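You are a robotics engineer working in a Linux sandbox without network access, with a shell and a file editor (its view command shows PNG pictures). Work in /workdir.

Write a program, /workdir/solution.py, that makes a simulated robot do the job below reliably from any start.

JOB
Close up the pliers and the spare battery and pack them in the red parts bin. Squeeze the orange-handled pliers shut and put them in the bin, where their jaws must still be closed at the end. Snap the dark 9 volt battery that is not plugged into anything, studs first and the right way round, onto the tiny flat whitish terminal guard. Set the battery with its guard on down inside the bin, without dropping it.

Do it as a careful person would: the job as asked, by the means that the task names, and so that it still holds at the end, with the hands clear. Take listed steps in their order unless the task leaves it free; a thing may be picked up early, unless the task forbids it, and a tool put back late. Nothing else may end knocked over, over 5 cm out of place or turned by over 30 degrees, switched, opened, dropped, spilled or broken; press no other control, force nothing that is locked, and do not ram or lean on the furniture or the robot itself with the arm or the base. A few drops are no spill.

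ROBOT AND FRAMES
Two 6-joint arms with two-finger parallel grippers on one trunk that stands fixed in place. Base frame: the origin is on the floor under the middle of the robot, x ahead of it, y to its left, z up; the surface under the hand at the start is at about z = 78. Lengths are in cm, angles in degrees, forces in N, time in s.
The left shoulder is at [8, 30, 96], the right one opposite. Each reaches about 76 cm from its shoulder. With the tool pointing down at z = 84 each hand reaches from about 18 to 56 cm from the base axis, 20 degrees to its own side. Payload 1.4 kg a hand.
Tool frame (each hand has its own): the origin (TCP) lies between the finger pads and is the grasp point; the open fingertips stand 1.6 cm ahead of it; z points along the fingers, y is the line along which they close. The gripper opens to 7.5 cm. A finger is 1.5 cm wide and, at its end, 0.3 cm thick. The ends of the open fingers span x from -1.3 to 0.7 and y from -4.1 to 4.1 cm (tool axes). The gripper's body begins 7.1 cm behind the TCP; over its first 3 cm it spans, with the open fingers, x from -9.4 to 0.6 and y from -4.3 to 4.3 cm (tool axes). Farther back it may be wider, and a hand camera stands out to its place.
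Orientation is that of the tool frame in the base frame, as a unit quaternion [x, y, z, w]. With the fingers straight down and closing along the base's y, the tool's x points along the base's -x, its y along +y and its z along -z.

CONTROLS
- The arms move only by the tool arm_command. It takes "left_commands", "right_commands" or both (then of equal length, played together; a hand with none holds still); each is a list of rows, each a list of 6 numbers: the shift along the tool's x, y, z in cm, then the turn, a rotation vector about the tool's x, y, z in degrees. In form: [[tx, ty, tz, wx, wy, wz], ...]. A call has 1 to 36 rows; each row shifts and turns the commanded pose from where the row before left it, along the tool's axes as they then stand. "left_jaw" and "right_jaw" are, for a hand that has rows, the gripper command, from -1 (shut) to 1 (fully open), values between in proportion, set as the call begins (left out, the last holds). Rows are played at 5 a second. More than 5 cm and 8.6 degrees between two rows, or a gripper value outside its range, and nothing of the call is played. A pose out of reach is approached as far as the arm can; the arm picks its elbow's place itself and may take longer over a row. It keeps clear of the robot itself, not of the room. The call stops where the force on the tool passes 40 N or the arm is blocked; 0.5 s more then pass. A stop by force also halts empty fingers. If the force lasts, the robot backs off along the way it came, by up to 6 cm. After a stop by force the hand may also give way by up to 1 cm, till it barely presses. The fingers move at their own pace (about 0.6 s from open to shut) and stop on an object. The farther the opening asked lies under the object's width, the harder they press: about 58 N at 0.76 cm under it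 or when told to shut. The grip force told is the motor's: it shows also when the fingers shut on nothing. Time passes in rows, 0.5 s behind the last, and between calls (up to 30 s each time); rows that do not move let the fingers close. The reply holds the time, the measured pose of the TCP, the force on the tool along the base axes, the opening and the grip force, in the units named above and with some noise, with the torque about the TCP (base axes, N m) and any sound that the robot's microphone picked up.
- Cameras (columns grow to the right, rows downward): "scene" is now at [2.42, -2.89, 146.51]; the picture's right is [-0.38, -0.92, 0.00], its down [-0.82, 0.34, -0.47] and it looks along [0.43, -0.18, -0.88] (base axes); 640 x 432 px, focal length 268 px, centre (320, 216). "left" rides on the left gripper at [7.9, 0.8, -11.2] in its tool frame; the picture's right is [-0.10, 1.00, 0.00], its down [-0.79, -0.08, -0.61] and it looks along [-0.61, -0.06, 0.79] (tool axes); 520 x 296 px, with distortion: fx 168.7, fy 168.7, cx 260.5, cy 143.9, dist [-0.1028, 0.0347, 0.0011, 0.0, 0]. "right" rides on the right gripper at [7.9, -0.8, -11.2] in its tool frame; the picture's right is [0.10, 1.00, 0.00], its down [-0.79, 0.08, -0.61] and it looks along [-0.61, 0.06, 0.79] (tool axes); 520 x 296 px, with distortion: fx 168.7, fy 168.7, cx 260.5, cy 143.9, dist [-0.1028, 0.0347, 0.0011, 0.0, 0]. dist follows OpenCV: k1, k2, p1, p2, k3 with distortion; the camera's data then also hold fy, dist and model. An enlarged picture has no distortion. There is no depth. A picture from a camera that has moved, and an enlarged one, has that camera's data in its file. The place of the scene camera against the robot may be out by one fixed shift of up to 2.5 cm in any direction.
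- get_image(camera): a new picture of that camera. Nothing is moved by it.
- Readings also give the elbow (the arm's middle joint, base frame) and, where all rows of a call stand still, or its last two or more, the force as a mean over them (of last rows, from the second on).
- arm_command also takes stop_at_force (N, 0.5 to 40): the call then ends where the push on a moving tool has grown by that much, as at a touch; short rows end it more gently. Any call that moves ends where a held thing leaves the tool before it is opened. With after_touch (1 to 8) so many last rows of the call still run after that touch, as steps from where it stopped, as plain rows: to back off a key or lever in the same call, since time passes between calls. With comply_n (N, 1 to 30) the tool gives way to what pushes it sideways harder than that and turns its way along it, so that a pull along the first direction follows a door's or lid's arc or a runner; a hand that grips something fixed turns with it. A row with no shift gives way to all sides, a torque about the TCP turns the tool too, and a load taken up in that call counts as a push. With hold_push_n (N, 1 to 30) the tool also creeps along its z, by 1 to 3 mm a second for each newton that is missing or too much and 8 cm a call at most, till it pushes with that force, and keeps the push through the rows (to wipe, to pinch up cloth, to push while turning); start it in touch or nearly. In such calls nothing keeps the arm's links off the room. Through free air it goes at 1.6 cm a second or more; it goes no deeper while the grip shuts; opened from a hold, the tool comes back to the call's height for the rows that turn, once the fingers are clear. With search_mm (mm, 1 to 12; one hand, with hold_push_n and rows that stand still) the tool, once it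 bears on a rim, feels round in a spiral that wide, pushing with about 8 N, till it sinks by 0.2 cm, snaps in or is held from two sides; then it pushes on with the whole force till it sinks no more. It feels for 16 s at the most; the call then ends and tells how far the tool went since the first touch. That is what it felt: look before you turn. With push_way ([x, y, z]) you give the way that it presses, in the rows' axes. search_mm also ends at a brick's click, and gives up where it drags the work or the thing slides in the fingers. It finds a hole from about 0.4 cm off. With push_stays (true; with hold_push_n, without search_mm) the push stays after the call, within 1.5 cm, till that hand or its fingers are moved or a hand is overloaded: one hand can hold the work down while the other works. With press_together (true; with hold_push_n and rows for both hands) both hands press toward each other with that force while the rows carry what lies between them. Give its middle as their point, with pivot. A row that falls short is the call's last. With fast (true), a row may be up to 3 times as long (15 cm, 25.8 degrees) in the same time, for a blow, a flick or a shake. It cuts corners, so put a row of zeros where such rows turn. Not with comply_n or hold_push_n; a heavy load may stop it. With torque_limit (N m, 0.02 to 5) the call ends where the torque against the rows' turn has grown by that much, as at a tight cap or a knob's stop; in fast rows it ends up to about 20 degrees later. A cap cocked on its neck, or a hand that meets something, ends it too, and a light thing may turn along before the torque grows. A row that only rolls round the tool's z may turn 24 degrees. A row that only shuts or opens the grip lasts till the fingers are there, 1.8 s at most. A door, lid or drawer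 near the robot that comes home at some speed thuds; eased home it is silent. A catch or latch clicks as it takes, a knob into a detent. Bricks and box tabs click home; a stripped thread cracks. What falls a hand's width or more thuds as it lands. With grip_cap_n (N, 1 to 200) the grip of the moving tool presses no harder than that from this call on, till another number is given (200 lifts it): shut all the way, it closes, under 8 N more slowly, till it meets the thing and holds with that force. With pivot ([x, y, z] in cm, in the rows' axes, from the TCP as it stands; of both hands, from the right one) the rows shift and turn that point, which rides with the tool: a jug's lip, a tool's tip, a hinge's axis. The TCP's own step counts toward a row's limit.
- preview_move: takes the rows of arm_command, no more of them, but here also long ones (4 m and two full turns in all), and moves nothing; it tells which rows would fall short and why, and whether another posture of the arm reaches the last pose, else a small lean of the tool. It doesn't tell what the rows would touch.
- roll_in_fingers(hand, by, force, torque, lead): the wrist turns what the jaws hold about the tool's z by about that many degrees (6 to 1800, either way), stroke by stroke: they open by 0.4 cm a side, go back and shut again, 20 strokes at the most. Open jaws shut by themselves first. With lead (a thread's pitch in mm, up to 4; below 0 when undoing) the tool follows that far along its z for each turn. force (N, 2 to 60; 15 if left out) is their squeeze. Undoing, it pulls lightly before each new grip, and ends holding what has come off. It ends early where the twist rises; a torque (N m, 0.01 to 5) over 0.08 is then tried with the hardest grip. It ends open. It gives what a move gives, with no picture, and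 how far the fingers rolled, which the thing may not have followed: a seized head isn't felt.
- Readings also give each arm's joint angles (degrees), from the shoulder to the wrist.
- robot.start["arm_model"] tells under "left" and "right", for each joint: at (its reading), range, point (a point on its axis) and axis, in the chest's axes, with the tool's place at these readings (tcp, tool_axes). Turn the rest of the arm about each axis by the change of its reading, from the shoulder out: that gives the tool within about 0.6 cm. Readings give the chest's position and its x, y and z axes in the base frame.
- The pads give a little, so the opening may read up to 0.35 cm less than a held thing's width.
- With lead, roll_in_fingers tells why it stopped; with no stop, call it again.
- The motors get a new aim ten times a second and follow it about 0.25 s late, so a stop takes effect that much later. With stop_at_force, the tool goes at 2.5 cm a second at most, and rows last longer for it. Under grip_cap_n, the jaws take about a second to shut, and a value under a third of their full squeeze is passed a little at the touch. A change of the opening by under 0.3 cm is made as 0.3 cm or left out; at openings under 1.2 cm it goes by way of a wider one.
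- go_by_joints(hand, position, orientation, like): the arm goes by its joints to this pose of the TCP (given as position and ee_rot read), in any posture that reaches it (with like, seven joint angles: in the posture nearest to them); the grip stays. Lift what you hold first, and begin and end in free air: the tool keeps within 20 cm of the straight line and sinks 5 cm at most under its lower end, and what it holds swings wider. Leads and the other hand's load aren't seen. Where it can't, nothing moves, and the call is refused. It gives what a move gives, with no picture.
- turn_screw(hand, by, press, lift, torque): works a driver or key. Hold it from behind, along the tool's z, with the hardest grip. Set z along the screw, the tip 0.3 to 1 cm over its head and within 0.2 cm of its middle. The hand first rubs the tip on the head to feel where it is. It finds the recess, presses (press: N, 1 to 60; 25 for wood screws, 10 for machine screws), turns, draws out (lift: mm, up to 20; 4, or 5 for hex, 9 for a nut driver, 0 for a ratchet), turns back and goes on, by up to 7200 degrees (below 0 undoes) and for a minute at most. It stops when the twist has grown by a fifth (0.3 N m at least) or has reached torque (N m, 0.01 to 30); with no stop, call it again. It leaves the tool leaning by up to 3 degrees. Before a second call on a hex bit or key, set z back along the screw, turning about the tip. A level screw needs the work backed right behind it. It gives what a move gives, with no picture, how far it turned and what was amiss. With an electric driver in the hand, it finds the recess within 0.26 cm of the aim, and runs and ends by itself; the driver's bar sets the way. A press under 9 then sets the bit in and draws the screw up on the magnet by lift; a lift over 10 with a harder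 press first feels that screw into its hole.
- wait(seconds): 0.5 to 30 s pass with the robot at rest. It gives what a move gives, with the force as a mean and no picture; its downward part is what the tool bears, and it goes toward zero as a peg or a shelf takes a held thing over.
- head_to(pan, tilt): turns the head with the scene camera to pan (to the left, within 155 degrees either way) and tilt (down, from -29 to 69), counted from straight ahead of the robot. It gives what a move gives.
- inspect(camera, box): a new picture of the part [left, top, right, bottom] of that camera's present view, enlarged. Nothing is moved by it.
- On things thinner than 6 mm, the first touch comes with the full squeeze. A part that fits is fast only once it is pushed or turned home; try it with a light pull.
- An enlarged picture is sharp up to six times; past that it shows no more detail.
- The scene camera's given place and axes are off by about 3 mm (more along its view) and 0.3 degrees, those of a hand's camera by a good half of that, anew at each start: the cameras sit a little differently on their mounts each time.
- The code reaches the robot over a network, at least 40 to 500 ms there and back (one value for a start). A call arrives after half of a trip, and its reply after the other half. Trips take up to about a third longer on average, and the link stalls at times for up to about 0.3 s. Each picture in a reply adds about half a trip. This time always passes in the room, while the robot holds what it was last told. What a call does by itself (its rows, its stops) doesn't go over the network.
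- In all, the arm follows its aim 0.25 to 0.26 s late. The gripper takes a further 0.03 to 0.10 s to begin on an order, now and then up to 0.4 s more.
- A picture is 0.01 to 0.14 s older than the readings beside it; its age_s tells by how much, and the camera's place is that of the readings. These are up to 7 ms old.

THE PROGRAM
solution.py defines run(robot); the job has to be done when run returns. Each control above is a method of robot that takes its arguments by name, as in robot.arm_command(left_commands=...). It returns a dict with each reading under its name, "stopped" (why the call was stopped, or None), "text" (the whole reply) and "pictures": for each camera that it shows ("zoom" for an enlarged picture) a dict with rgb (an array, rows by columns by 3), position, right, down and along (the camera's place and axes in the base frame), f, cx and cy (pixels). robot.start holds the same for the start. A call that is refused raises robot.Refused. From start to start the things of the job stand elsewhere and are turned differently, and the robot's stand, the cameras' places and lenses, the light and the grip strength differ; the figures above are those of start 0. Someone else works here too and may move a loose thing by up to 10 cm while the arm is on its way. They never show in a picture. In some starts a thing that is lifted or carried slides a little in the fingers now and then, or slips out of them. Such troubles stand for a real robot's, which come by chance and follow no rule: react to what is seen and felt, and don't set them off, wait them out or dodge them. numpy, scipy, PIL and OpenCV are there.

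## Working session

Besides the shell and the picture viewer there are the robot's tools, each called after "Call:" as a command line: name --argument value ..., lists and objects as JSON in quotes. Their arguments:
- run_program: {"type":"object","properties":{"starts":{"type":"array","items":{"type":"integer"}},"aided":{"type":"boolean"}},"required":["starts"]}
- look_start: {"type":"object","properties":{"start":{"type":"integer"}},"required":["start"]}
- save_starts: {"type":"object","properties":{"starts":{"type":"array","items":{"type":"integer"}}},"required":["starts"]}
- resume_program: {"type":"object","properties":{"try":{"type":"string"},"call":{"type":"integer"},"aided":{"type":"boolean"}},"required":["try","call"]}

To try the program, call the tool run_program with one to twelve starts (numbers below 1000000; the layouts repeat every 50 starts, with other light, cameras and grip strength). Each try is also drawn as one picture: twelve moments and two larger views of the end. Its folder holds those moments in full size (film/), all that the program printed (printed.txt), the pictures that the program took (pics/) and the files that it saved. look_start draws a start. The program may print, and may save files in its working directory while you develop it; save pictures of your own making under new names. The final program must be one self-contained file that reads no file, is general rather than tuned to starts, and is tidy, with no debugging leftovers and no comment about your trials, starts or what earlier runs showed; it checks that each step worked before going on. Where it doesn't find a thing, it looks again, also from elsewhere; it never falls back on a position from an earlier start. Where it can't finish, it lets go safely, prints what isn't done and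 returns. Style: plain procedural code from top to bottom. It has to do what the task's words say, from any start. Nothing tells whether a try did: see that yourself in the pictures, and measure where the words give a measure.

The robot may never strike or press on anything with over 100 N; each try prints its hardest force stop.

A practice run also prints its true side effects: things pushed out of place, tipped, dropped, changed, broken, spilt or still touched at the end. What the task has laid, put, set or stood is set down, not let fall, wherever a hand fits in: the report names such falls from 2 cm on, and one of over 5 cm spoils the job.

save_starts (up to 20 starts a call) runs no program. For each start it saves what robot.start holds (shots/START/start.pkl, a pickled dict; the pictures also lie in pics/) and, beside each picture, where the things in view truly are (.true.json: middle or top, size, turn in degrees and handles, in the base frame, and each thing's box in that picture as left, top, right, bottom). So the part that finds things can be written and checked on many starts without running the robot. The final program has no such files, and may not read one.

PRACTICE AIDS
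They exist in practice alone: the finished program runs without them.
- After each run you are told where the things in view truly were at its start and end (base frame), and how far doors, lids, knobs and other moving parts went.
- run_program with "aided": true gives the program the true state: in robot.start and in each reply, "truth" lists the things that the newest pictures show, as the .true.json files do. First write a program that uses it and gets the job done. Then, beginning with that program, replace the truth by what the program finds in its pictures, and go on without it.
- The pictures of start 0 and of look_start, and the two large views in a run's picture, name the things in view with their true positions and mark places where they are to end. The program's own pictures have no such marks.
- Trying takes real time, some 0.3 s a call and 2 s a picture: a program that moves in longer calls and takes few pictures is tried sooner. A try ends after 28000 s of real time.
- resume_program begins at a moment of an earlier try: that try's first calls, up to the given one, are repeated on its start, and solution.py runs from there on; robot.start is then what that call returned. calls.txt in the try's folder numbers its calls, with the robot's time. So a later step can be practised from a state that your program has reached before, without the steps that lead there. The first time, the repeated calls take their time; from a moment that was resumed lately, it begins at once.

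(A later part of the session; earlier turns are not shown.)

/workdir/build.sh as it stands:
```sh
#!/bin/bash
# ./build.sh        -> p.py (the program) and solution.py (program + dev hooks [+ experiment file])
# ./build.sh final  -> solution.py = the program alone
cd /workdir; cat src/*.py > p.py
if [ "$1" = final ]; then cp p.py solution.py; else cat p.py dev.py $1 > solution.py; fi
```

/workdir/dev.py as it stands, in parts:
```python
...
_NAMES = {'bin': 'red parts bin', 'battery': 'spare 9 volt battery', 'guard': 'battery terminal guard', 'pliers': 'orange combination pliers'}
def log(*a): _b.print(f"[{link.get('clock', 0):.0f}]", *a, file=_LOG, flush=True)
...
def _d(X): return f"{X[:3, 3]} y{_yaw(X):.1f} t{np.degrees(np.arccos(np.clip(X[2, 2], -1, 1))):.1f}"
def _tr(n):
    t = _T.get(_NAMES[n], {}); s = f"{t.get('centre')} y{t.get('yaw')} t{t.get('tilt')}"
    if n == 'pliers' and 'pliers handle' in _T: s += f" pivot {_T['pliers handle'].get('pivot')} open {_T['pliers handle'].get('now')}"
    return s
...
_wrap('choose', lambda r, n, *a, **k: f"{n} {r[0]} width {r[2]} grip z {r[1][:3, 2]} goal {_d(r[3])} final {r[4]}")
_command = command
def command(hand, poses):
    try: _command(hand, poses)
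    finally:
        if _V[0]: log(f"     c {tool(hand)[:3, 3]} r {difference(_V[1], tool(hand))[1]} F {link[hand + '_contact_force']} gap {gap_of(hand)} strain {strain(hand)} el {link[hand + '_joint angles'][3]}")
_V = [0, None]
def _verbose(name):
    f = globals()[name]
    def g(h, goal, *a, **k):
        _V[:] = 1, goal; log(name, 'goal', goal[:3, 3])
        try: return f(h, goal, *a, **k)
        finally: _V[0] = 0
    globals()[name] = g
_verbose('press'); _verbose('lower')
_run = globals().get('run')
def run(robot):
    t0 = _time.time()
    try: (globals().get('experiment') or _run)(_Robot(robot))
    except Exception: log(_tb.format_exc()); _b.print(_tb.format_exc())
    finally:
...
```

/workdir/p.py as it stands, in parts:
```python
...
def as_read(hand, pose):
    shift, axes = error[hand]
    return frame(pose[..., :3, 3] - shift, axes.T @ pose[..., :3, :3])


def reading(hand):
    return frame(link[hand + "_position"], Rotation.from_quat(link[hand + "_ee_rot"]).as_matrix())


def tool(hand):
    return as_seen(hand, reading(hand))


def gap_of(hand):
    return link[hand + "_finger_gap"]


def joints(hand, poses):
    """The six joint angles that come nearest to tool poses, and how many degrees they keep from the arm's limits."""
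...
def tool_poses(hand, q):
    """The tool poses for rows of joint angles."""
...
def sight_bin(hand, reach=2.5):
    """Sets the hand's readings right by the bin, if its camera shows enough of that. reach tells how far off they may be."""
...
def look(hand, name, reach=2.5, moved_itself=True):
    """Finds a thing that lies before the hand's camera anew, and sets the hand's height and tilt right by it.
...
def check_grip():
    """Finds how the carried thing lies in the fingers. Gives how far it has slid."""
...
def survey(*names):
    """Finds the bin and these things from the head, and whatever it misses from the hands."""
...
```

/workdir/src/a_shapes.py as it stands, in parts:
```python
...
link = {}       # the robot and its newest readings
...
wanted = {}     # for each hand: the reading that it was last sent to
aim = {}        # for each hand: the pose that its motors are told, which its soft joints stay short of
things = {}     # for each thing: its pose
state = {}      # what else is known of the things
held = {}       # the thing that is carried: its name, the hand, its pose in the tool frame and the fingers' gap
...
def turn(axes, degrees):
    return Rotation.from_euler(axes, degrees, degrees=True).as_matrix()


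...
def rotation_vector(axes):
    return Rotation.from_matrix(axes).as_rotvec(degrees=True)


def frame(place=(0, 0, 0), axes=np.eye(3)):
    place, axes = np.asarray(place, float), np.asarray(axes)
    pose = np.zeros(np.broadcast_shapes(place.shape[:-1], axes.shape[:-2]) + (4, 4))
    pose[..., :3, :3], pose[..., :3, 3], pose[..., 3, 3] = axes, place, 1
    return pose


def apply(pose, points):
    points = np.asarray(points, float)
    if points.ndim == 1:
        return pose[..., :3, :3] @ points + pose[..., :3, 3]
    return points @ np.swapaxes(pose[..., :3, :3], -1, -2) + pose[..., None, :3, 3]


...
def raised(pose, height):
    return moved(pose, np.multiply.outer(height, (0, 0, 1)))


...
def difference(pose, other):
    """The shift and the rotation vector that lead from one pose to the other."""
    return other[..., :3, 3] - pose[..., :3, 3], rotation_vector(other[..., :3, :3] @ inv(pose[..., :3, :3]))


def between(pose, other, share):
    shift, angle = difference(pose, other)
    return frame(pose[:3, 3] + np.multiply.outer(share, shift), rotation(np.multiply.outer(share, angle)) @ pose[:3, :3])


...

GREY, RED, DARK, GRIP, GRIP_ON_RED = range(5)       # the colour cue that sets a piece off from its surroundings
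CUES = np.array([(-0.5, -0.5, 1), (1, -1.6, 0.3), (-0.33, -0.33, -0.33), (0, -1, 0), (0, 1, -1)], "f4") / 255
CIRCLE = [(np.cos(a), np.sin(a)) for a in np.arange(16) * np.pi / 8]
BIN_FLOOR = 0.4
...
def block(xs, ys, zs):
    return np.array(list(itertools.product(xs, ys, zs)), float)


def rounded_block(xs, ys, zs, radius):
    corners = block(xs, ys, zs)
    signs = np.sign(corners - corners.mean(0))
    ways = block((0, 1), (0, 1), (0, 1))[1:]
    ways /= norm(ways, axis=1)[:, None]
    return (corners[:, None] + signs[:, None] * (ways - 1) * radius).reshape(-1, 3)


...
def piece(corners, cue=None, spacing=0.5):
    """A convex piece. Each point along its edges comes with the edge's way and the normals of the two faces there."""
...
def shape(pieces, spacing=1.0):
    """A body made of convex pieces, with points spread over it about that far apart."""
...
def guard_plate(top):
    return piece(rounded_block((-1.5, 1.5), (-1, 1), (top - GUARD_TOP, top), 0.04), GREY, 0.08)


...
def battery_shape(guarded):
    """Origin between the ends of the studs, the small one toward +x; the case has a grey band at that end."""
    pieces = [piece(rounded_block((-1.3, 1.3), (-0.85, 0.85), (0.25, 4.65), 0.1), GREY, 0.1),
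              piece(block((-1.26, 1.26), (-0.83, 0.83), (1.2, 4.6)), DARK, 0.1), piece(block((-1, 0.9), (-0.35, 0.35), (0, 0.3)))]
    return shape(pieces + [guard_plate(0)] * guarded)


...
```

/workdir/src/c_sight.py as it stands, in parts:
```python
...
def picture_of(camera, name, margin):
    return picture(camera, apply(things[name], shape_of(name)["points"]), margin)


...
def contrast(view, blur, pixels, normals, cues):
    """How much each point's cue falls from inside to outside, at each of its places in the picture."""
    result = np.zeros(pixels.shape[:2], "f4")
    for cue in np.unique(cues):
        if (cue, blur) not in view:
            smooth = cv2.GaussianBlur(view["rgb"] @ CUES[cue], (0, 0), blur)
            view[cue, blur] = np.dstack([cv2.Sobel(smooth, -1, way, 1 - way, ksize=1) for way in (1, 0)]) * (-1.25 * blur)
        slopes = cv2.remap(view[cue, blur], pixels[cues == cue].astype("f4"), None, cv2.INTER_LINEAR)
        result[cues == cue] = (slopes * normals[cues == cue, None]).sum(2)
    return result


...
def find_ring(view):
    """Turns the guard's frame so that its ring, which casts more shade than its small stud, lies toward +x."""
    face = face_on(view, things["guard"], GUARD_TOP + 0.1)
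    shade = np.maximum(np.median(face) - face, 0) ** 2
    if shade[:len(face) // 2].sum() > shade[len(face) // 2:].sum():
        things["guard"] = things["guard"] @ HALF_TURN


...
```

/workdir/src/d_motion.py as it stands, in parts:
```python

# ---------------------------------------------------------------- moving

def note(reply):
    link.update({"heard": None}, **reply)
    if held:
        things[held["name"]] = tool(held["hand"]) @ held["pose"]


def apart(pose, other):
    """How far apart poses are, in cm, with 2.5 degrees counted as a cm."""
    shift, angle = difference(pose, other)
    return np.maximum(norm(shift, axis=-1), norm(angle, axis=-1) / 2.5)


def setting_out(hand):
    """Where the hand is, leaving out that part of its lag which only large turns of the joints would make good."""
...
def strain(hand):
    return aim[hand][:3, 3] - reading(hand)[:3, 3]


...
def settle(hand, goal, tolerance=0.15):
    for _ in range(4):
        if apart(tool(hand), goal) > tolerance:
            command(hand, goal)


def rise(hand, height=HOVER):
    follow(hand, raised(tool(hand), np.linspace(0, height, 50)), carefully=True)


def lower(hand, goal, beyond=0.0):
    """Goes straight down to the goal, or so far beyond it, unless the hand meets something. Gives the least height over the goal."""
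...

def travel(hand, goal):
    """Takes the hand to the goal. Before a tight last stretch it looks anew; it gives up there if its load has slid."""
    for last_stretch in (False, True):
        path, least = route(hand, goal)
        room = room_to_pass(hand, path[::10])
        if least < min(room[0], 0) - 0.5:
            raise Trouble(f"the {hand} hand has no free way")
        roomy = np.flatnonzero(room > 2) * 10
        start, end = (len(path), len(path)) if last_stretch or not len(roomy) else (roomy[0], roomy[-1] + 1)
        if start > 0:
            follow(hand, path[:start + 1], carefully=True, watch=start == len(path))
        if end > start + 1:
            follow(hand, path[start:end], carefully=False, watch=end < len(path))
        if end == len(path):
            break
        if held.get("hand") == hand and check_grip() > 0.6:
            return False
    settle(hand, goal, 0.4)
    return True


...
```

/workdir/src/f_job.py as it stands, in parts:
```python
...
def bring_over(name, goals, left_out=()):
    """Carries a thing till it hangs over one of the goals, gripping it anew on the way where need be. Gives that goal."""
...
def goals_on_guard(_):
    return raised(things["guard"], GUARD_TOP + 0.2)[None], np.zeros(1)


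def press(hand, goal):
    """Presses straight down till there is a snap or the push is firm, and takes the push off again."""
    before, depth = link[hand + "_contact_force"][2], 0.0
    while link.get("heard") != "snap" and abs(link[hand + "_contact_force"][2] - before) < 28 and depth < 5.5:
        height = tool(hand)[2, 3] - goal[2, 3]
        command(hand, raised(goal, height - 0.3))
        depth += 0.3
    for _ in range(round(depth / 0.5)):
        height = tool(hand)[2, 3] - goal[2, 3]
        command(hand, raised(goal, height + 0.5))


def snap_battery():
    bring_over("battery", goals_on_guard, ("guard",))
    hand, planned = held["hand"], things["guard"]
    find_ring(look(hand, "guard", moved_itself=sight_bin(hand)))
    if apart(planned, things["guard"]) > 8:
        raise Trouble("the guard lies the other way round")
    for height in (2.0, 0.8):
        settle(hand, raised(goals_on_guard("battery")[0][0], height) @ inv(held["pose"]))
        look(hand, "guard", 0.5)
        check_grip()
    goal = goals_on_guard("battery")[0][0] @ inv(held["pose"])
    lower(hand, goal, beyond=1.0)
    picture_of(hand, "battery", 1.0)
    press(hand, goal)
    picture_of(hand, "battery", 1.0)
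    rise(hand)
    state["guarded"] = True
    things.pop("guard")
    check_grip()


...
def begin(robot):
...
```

View /workdir/v/a.png

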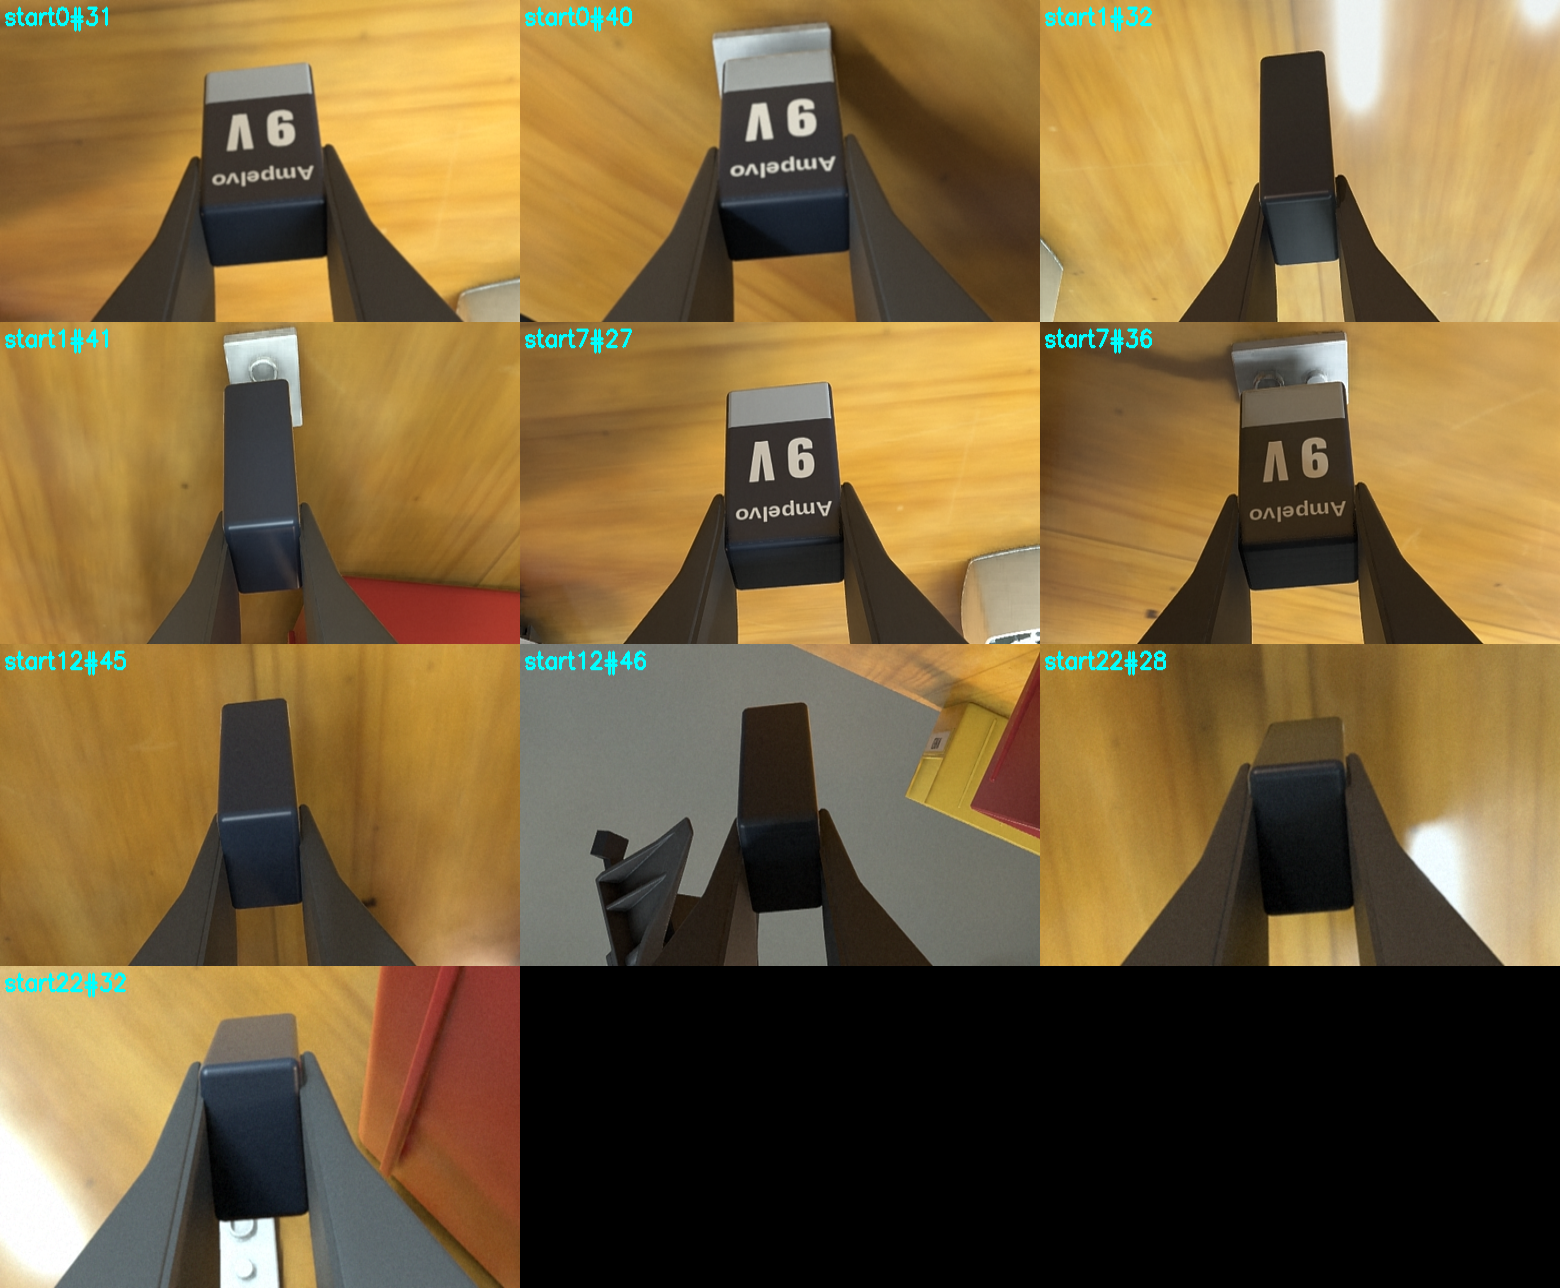

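```bash
cd /workdir; python3 - <<'E'
import re
def sub(f,a,b):
    s=open(f).read();assert s.count(a)==1,(f,a,s.count(a));open(f,'w').write(s.replace(a,b))
sub('src/a_shapes.py','''GREY, RED, DARK, GRIP, GRIP_ON_RED = range(5)       # the colour cue that sets a piece off from its surroundings
CUES = np.array([(-0.5, -0.5, 1), (1, -1.6, 0.3), (-0.33, -0.33, -0.33), (0, -1, 0), (0, 1, -1)], "f4") / 255
''','''GREY, RED, DARK, GRIP, GRIP_ON_RED, GREY_OR_DARK = range(6)     # the colour cue that sets a piece off from its surroundings
CUES = np.array([(-0.5, -0.5, 1), (1, -1.6, 0.3), (-0.33, -0.33, -0.33), (0, -1, 0), (0, 1, -1)], "f4") / 255
''')
sub('src/a_shapes.py','''    """Origin between the ends of the studs, the small one toward +x; the case has a grey band at that end."""
    pieces = [piece(rounded_block((-1.3, 1.3), (-0.85, 0.85), (0.25, 4.65), 0.1), GREY, 0.1),
              piece(block((-1.26, 1.26), (-0.83, 0.83), (1.2, 4.6)), DARK, 0.1), piece(block((-1, 0.9), (-0.35, 0.35), (0, 0.3)))]
    return shape(pieces + [guard_plate(0)] * guarded)
''','''    """Origin between the ends of the studs, the small one toward +x; the labels' dark parts end short of that end."""
    case = piece(rounded_block((-1.3, 1.3), (-0.85, 0.85), (0.25, 4.65), 0.1), GREY_OR_DARK, 0.1)
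    labels = piece(block((-1.1, 1.1), (-0.85, 0.85), (1.44, 4.5)), DARK, 0.1)
    labels["edges"] = labels["edges"][(labels["edges"][:, 0, 2] < 1.45) & (abs(labels["edges"][:, 1, 0]) > 0.9)]
    return shape([case, labels, piece(block((-1, 0.9), (-0.35, 0.35), (0, 0.3)))] + [guard_plate(0)] * guarded)
''')
sub('src/c_sight.py','''    for cue in np.unique(cues):
        if (cue, blur) not in view:
''','''    for cue in np.unique(cues):
        if cue == GREY_OR_DARK:
            some = cues == cue
            result[some] = np.maximum(*(contrast(view, blur, pixels[some], normals[some], np.full(some.sum(), either)) for either in (GREY, DARK)))
            continue
        if (cue, blur) not in view:
''')
sub('src/d_motion.py','''def command(hand, poses):
    """Moves the hand's aim by the steps from where the hand is through the poses."""
    way = [setting_out(hand)]
    for pose in as_read(hand, tool_poses(hand, joints(hand, poses)[0])):
        count = int(apart(way[-1], pose) / 3) + 1
        way += list(between(way[-1], pose, np.arange(1, count + 1) / count))
    steps = inv(way[:-1]) @ way[1:]
    note(link["robot"].arm_command(**{hand + "_commands": np.c_[steps[:, :3, 3], rotation_vector(steps[:, :3, :3])].tolist()}))
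    aim[hand], wanted[hand] = (reading(hand),) * 2 if link["stopped"] else (aim[hand] @ inv(way[0]) @ way[-1], way[-1])
    if held''','''def command(hand, poses):
    """Moves the hand's aim by the steps from where the hand is through the poses."""
    way = [setting_out(hand)]
    for pose in as_read(hand, tool_poses(hand, joints(hand, poses)[0])):
        count = int(apart(way[-1], pose) / 3) + 1
        way += list(between(way[-1], pose, np.arange(1, count + 1) / count))
    wanted[hand] = way[-1]
    play(hand, np.array(way))


def play(hand, way):
    """Moves the hand's aim by the steps between the poses."""
    steps = inv(way[:-1]) @ way[1:]
    note(link["robot"].arm_command(**{hand + "_commands": np.c_[steps[:, :3, 3], rotation_vector(steps[:, :3, :3])].tolist()}))
    aim[hand] = aim[hand] @ inv(way[0]) @ way[-1]
    if link["stopped"]:
        aim[hand] = wanted[hand] = reading(hand)
    if held''')
sub('src/d_motion.py','''def travel(hand, goal):''','''def press(hand, point):
    """Pushes straight down on a point that the hand bears on, harder and harder, and eases off. Tells whether there was a snap."""
    q = joints(hand, tool(hand))[0]
    start = tool_poses(hand, q)[0]
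    rises = apply(tool_poses(hand, q + np.eye(6)) @ inv(start), point)[:, 2] - point[2]
    aims = tool_poses(hand, q - np.outer(np.arange(60), np.degrees(np.degrees(rises) / 100 / STIFFNESS)))
    push, heard = 0, None
    while heard != "snap" and (more := min(int((FIRM - norm(link[hand + "_contact_force"])) * 0.6), 6, len(aims) - 1 - push)) > 0:
        play(hand, aims[push:push + more + 1])
        push, heard = push + more, link["heard"]
    if push:
        play(hand, aims[np.linspace(push, 0, 12).round().astype(int)])
    return heard == "snap"


def travel(hand, goal):''')
sub('src/d_motion.py','''# ---------------------------------------------------------------- moving
''','''# ---------------------------------------------------------------- moving

STIFFNESS = np.array([80, 80, 80, 12, 10, 10])      # of the joints, N m per radian
FIRM = 36           # N, the hardest push

''')
s=open('src/f_job.py').read()
a=s.index('def press(hand, goal)');b=s.index('def snap_battery')
open('src/f_job.py','w').write(s[:a]+s[b:])
s=open('dev.py').read()
a=s.index('_command = command');b=s.index("_run = globals()")
s=s[:a]+'''_play = play
def play(hand, way):
    try: _play(hand, way)
    finally:
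        if _V[0]: log(f"     c {tool(hand)[:3, 3]} r {difference(_V[1], tool(hand))[1]} F {link[hand + '_contact_force']} gap {gap_of(hand)} strain {strain(hand)} {link['heard'] or ''}")
_V = [0, None]
def _verbose(name):
    f = globals()[name]
    def g(h, goal, *a, **k):
        _V[:] = 1, goal if goal.ndim == 2 else tool(h); log(name, 'goal', _V[1][:3, 3])
        try: return f(h, goal, *a, **k)
        finally: _V[0] = 0
    globals()[name] = g
_verbose('press'); _verbose('lower')
'''+s[b:]
open('dev.py','w').write(s)
E
cat > x4.py <<'E'
def experiment(robot):
    begin(robot)
    survey('pliers','battery','guard')
    state['studs seen']=True
    for _ in range(3):
        try:
            bring_over("battery", goals_on_guard, ("guard",));hand=held['hand']
            find_ring(look(hand, "guard", moved_itself=sight_bin(hand)));break
        except Trouble as t:
            log('Trouble',t);survey(*({'battery','guard'}-{held.get('name')}))
    key=_T[_NAMES['guard']]['yaw']
    mode={137:0,-63:1,-140:2}.get(key,3+int(key)%3)
    log('mode',mode,key)
    for k in (1,0.75,0.55,0.4,0.25,0):
        off=[frame((0.35*k,0,0)),frame((0,0.35*k,0)),frame(axes=turn('z',20*k)),frame(axes=turn('y',12*k)),frame(axes=turn('x',12*k)),frame((0,0,0))][mode]
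        goal=lambda:goals_on_guard("battery")[0][0] @ off @ inv(held["pose"])
        for height in (2.0,1.0):
            settle(hand, raised(goal(), height),0.1)
            look(hand, "guard", 0.7)
            if height==2: check_grip()
        lower(hand,goal(),beyond=1.0)
        picture_of(hand,'battery',1.0)
        log('TOUCH k',k,'believed',_d(inv(things['guard'])@things['battery']),'TRUE',_tr('battery'),_tr('guard'))
        snapped=press(hand,things['battery'][:3,3])
        picture_of(hand,'battery',1.0)
        log('PRESSED',snapped,'TRUE',_tr('battery'),_tr('guard'))
        rise(hand,2.5);picture_of(hand,'battery',1.5)
        log('RISEN','TRUE',_tr('battery'),_tr('guard'))
        if snapped:break
        look(hand,'guard',1.5)
E
./build.sh x4.py; python3 tab.py 2>/dev/null | head -45
```

```text
0 P [32.5, -18.9, 78.9] -66.0 [20.3, 5.8, 1.8] [33.0, -23.3, 78.9] 30.0 G [35.0, 15.4, 78.3] 137.0 [3.0, 2.0, 0.6] B [48.0, 20.0, 80.3] -90.0 [2.6, 1.7, 4.6] BIN [50.0, -7.0, 84.2] 0.0 [15.0, 23.5, 12.5] [-22.4, 62.1] 88.54 268 168.7
1 P [36.5, -14.1, 78.9] -100.0 [20.3, 5.8, 1.8] [34.5, -18.1, 78.9] 30.0 G [41.7, 16.2, 78.3] 106.0 [3.0, 2.0, 0.6] B [53.0, 20.0, 80.3] -90.0 [2.6, 1.7, 4.6] BIN [52.6, -3.9, 84.2] 180.0 [15.0, 23.5, 12.5] [-5.4, 60.6] 88.55 324 168.7
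2 P [34.8, -15.1, 78.9] -32.0 [20.3, 5.8, 1.8] [37.7, -18.4, 78.9] 30.0 G [48.8, 21.9, 78.3] -33.0 [3.0, 2.0, 0.6] B [53.0, 25.0, 80.3] -90.0 [2.6, 1.7, 4.6] BIN [55.0, -2.0, 84.2] 0.0 [15.0, 23.5, 12.5] [-19.1, 50.6] 88.55 252 168.7
3 P [36.8, -23.0, 78.9] -86.0  [35.8, -27.3, 78.9] 30.0 G [48.4, -1.7, 78.3] 179.0  B [58.0, 15.0, 80.3] -90.0  BIN [59.6, -6.5, 84.2] 3.0  [-21.0, 47.4] 88.51 255 168.7
4 P [42.8, -25.1, 78.9] -108.0  [40.3, -28.8, 78.9] 30.0 G [46.6, -2.2, 78.3] -14.0  B [58.0, 15.0, 80.3] -90.0  BIN [59.6, -13.8, 84.2] 0.0  [-9.4, 47.7] 88.55 264 168.7
5 P [48.9, -28.1, 78.9] -150.0  [44.6, -29.1, 78.9] 30.0 G [44.9, 9.8, 78.3] 46.0  B [58.0, 20.0, 80.3] -90.0  BIN [59.5, -4.9, 84.2] 8.0  [1.4, 58.9] 88.73 255 168.7
6 P [38.0, -33.5, 78.9] -104.0  [35.8, -37.3, 78.9] 30.0 G [26.3, 9.6, 78.3] -159.0  B [48.0, 15.0, 80.3] -90.0  BIN [50.0, -9.5, 84.2] 178.0  [0.2, 64.5] 88.59 242 168.7
7 P [39.0, -17.2, 78.9] -106.0  [36.6, -20.9, 78.9] 30.0 G [44.0, 10.8, 78.3] -63.0  B [53.0, 20.0, 80.3] -90.0  BIN [55.0, -7.0, 84.2] 0.0  [-20.2, 65.6] 88.57 276 168.7
8 P [35.1, -16.3, 78.9] -46.0  [37.1, -20.2, 78.9] 30.0 G [36.7, 6.4, 78.3] -52.0  B [53.0, 20.0, 80.3] -90.0  BIN [54.3, -3.4, 84.2] -4.0  [-22.9, 61.9] 88.5 278 168.7
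9 P [35.7, -19.0, 78.9] -30.0  [38.7, -22.2, 78.9] 30.0 G [38.2, 7.2, 78.3] -5.0  B [53.0, 20.0, 80.3] -90.0  BIN [55.0, -7.0, 84.2] 0.0  [-12.9, 64.1] 88.58 251 168.7
10 P [38.4, -23.9, 78.9] -122.0  [35.1, -26.8, 78.9] 30.0 G [41.5, 14.8, 78.3] 60.0  B [58.0, 20.0, 80.3] -90.0  BIN [60.0, -7.0, 84.2] 0.0  [-12.4, 60.4] 88.59 309 168.7
11 P [41.2, -11.4, 78.9] -82.0  [40.5, -15.8, 78.9] 30.0 G [60.1, 12.5, 78.3] 157.0  B [63.0, 20.0, 80.3] -90.0  BIN [65.0, -7.0, 84.2] 0.0  [-3.5, 62.0] 88.48 251 168.7
12 P [37.0, -22.7, 78.9] -79.0  [36.6, -27.1, 78.9] 30.0 G [36.8, 5.4, 78.3] -140.0  B [53.0, 20.0, 80.3] -90.0  BIN [53.4, -11.2, 84.2] 178.0  [2.4, 58.6] 88.6 303 168.7
13 P [38.4, -17.1, 78.9] -70.0  [38.6, -21.5, 78.9] 30.0 G [42.5, 7.8, 78.3] 4.0  B [53.0, 15.0, 80.3] -90.0  BIN [55.0, -12.0, 84.2] 0.0  [-10.5, 55.5] 88.55 300 168.7
14 P [43.2, -13.1, 78.9] -98.0  [41.3, -17.1, 78.9] 30.0 G [38.5, 16.9, 78.3] 139.0  B [58.0, 20.0, 80.3] -90.0  BIN [60.0, -7.0, 84.2] 0.0  [-9.6, 61.9] 88.49 271 168.7
15 P [32.0, -17.8, 78.9] -135.0  [28.1, -19.9, 78.9] 30.0 G [44.5, 12.1, 78.3] 9.0  B [48.0, 20.0, 80.3] -90.0  BIN [50.0, -7.0, 84.2] 0.0  [-6.6, 67.5] 88.54 251 168.7
16 P [31.4, -13.5, 78.9] -43.0  [33.6, -17.3, 78.9] 30.0 G [34.0, 9.9, 78.3] 1.0  B [48.0, 20.0, 80.3] -90.0  BIN [50.0, -7.0, 84.2] 0.0  [-21.7, 60.4] 88.55 301 168.7
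17 P [34.3, -11.9, 78.9] -96.0  [32.6, -16.0, 78.9] 30.0 G [38.1, 3.5, 78.3] 115.0  B [53.0, 20.0, 80.3] -90.0  BIN [55.0, -7.0, 84.2] 0.0  [16.6, 57.5] 89.08 284 168.7
18 P [35.3, -14.1, 78.9] -93.0  [33.8, -18.3, 78.9] 30.0 G [39.6, 14.5, 78.3] -145.0  B [53.0, 20.0, 80.3] -90.0  BIN [54.1, -3.7, 84.2] -6.0  [-2.6, 63.5] 88.47 296 168.7
19 P [41.3, -15.8, 78.9] -90.0  [40.0, -20.0, 78.9] 30.0 G [34.7, 15.6, 78.3] -22.0  B [53.0, 20.0, 80.3] -90.0  BIN [55.3, -6.2, 84.2] 3.0  [6.1, 57.2] 88.5 315 168.7
20 P [34.4, -26.6, 78.9] -63.0  [35.2, -31.0, 78.9] 30.0 G [39.5, 7.0, 78.3] 180.0  B [53.0, 15.0, 80.3] -90.0  BIN [55.9, -11.7, 84.2] 180.0  [-26.6, 64.9] 88.47 284 168.7
21 P [33.4, -13.6, 78.9] -76.0  [33.1, -18.0, 78.9] 30.0 G [46.3, 16.8, 78.3] 8.0  B [53.0, 20.0, 80.3] -90.0  BIN [55.0, -7.0, 84.2] 0.0  [-6.9, 53.1] 88.52 246 168.7
22 P [37.4, -15.5, 78.9] -95.0  [35.8, -19.6, 78.9] 30.0 G [43.0, 4.3, 78.3] 51.0  B [53.0, 20.0, 80.3] -90.0  BIN [55.0, -7.0, 84.2] 0.0  [-19.1, 64.4] 88.56 301 168.7
23 P [39.4, -20.3, 78.9] -71.0  [39.6, -24.7, 78.9] 30.0 G [49.5, 8.2, 78.3] -129.0  B [58.0, 25.0, 80.3] -90.0  BIN [60.0, -2.0, 84.2] 0.0  [-16.6, 59.2] 88.52 315 168.7
24 P [40.6, -22.8, 78.9] -160.0  [36.2, -23.0, 78.9] 30.0 G [56.3, 9.4, 78.3] -151.0  B [58.0, 15.0, 80.3] -90.0  BIN [60.0, -12.0, 84.2] 0.0  [-4.3, 60.4] 88.55 331 168.7
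25 P [41.3, -11.4, 78.9] -90.0  [40.1, -15.7, 78.9] 30.0 G [38.1, 15.7, 78.3] 11.0  B [58.0, 25.0, 80.3] -90.0  BIN [57.7, -0.8, 84.2] 173.0  [15.1, 63.8] 88.55 274 168.7
26 P [38.4, -14.6, 78.9] -69.0  [38.8, -19.0, 78.9] 30.0 G [42.8, 13.2, 78.3] 42.0  B [58.0, 25.0, 80.3] -90.0  BIN [60.0, -2.0, 84.2] 0.0  [-1.5, 50.2] 88.55 282 168.7
27 P [39.2, -19.8, 78.9] -72.0  [39.3, -24.2, 78.9] 30.0 G [45.7, 20.3, 78.3] 36.0  B [53.0, 25.0, 80.3] -90.0  BIN [55.0, -2.0, 84.2] 0.0  [-6.2, 54.4] 88.61 289 168.7
28 P [42.0, -10.9, 78.9] -83.0  [41.3, -15.3, 78.9] 30.0 G [52.5, 18.5, 78.3] -153.0  B [58.0, 20.0, 80.3] -90.0  BIN [59.7, -1.8, 84.2] 172.0  [-21.9, 58.5] 88.56 283 168.7
29 P [41.4, -12.5, 78.9] -97.0  [39.7, -16.6, 78.9] 30.0 G [53.8, 11.8, 78.3] -54.0  B [58.0, 20.0, 80.3] -90.0  BIN [59.1, -4.3, 84.2] 10.0  [-3.8, 50.8] 88.56 270 168.7
30 P [39.5, -28.8, 78.9] -74.0  [39.5, -33.2, 78.9] 30.0 G [37.4, 11.9, 78.3] 56.0  B [58.0, 15.0, 80.3] -90.0  BIN [60.0, -12.0, 84.2] 0.0  [-20.2, 59.4] 88.43 250 168.7
31 P [35.4, -8.0, 78.9] -48.0  [37.3, -12.0, 78.9] 30.0 G [40.0, 15.1, 78.3] -157.0  B [53.0, 25.0, 80.3] -90.0  BIN [54.8, 10.3, 84.2] 0.0  [-1.6, 59.8] 88.68 317 168.7
32 P [33.1, -21.3, 78.9] -101.0  [31.1, -25.2, 78.9] 30.0 G [37.1, 5.9, 78.3] -77.0  B [48.0, 15.0, 80.3] -90.0  BIN [47.3, -10.6, 84.2] 0.0  [-17.8, 68.8] 89.13 260 168.7
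33 P [38.1, -19.4, 78.9] -79.0  [37.7, -23.8, 78.9] 30.0 G [52.8, 12.0, 78.3] -41.0  B [58.0, 20.0, 80.3] -90.0  BIN [59.0, -8.6, 84.2] 6.0  [-21.5, 48.5] 88.59 257 168.7
34 P [28.9, -28.5, 78.9] -128.0  [25.3, -31.1, 78.9] 30.0 G [37.0, 0.4, 78.3] -167.0  B [48.0, 15.0, 80.3] -90.0  BIN [49.1, -15.3, 84.2] -170.0  [-3.7, 59.8] 88.53 311 168.7
35 P [39.5, -7.2, 78.9] -90.0  [38.2, -11.4, 78.9] 30.0 G [48.4, 15.9, 78.3] -157.0  B [53.0, 25.0, 80.3] -90.0  BIN [55.0, -2.0, 84.2] 0.0  [6.0, 51.9] 88.57 259 168.7
36 P [35.2, -7.7, 78.9] -38.0  [37.7, -11.3, 78.9] 30.0 G [41.7, 7.3, 78.3] -134.0  B [53.0, 25.0, 80.3] -90.0  BIN [55.0, -2.0, 84.2] 0.0  [23.4, 57.4] 88.52 246 168.7
37 P [42.4, -13.6, 78.9] -67.0  [42.9, -18.0, 78.9] 30.0 G [58.0, 12.2, 78.3] 144.0  B [63.0, 20.0, 80.3] -90.0  BIN [63.9, -8.0, 84.2] 176.0  [9.5, 50.7] 88.52 309 168.7
38 P [35.4, -10.1, 78.9] -45.0  [37.5, -14.0, 78.9] 30.0 G [42.3, 4.2, 78.3] 91.0  B [53.0, 20.0, 80.3] -90.0  BIN [55.0, -7.0, 84.2] 0.0  [5.0, 64.7] 88.52 253 168.7
39 P [34.3, -9.7, 78.9] -116.0  [31.3, -13.0, 78.9] 30.0 G [46.1, 12.1, 78.3] -6.0  B [53.0, 25.0, 80.3] -90.0  BIN [55.0, -2.0, 84.2] 0.0  [-11.5, 52.0] 89.16 252 168.7
{'spare 9 volt battery', 'orange combination pliers', 'white switch third rocker', 'tall blue housing', 'white switch first rocker', 'pliers handle', 'white switch second rocker', 'clear-handled screwdriver', 'dark blue cable', 'short red wire', 'white triple socket', 'cream surface socket', 'dark red cable', 'white cable', 'red parts bin', 'white triple switch', 'light blue cable', 'single-stripped blue lead', 'single-stripped white lead', 'battery terminal guard'}
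```

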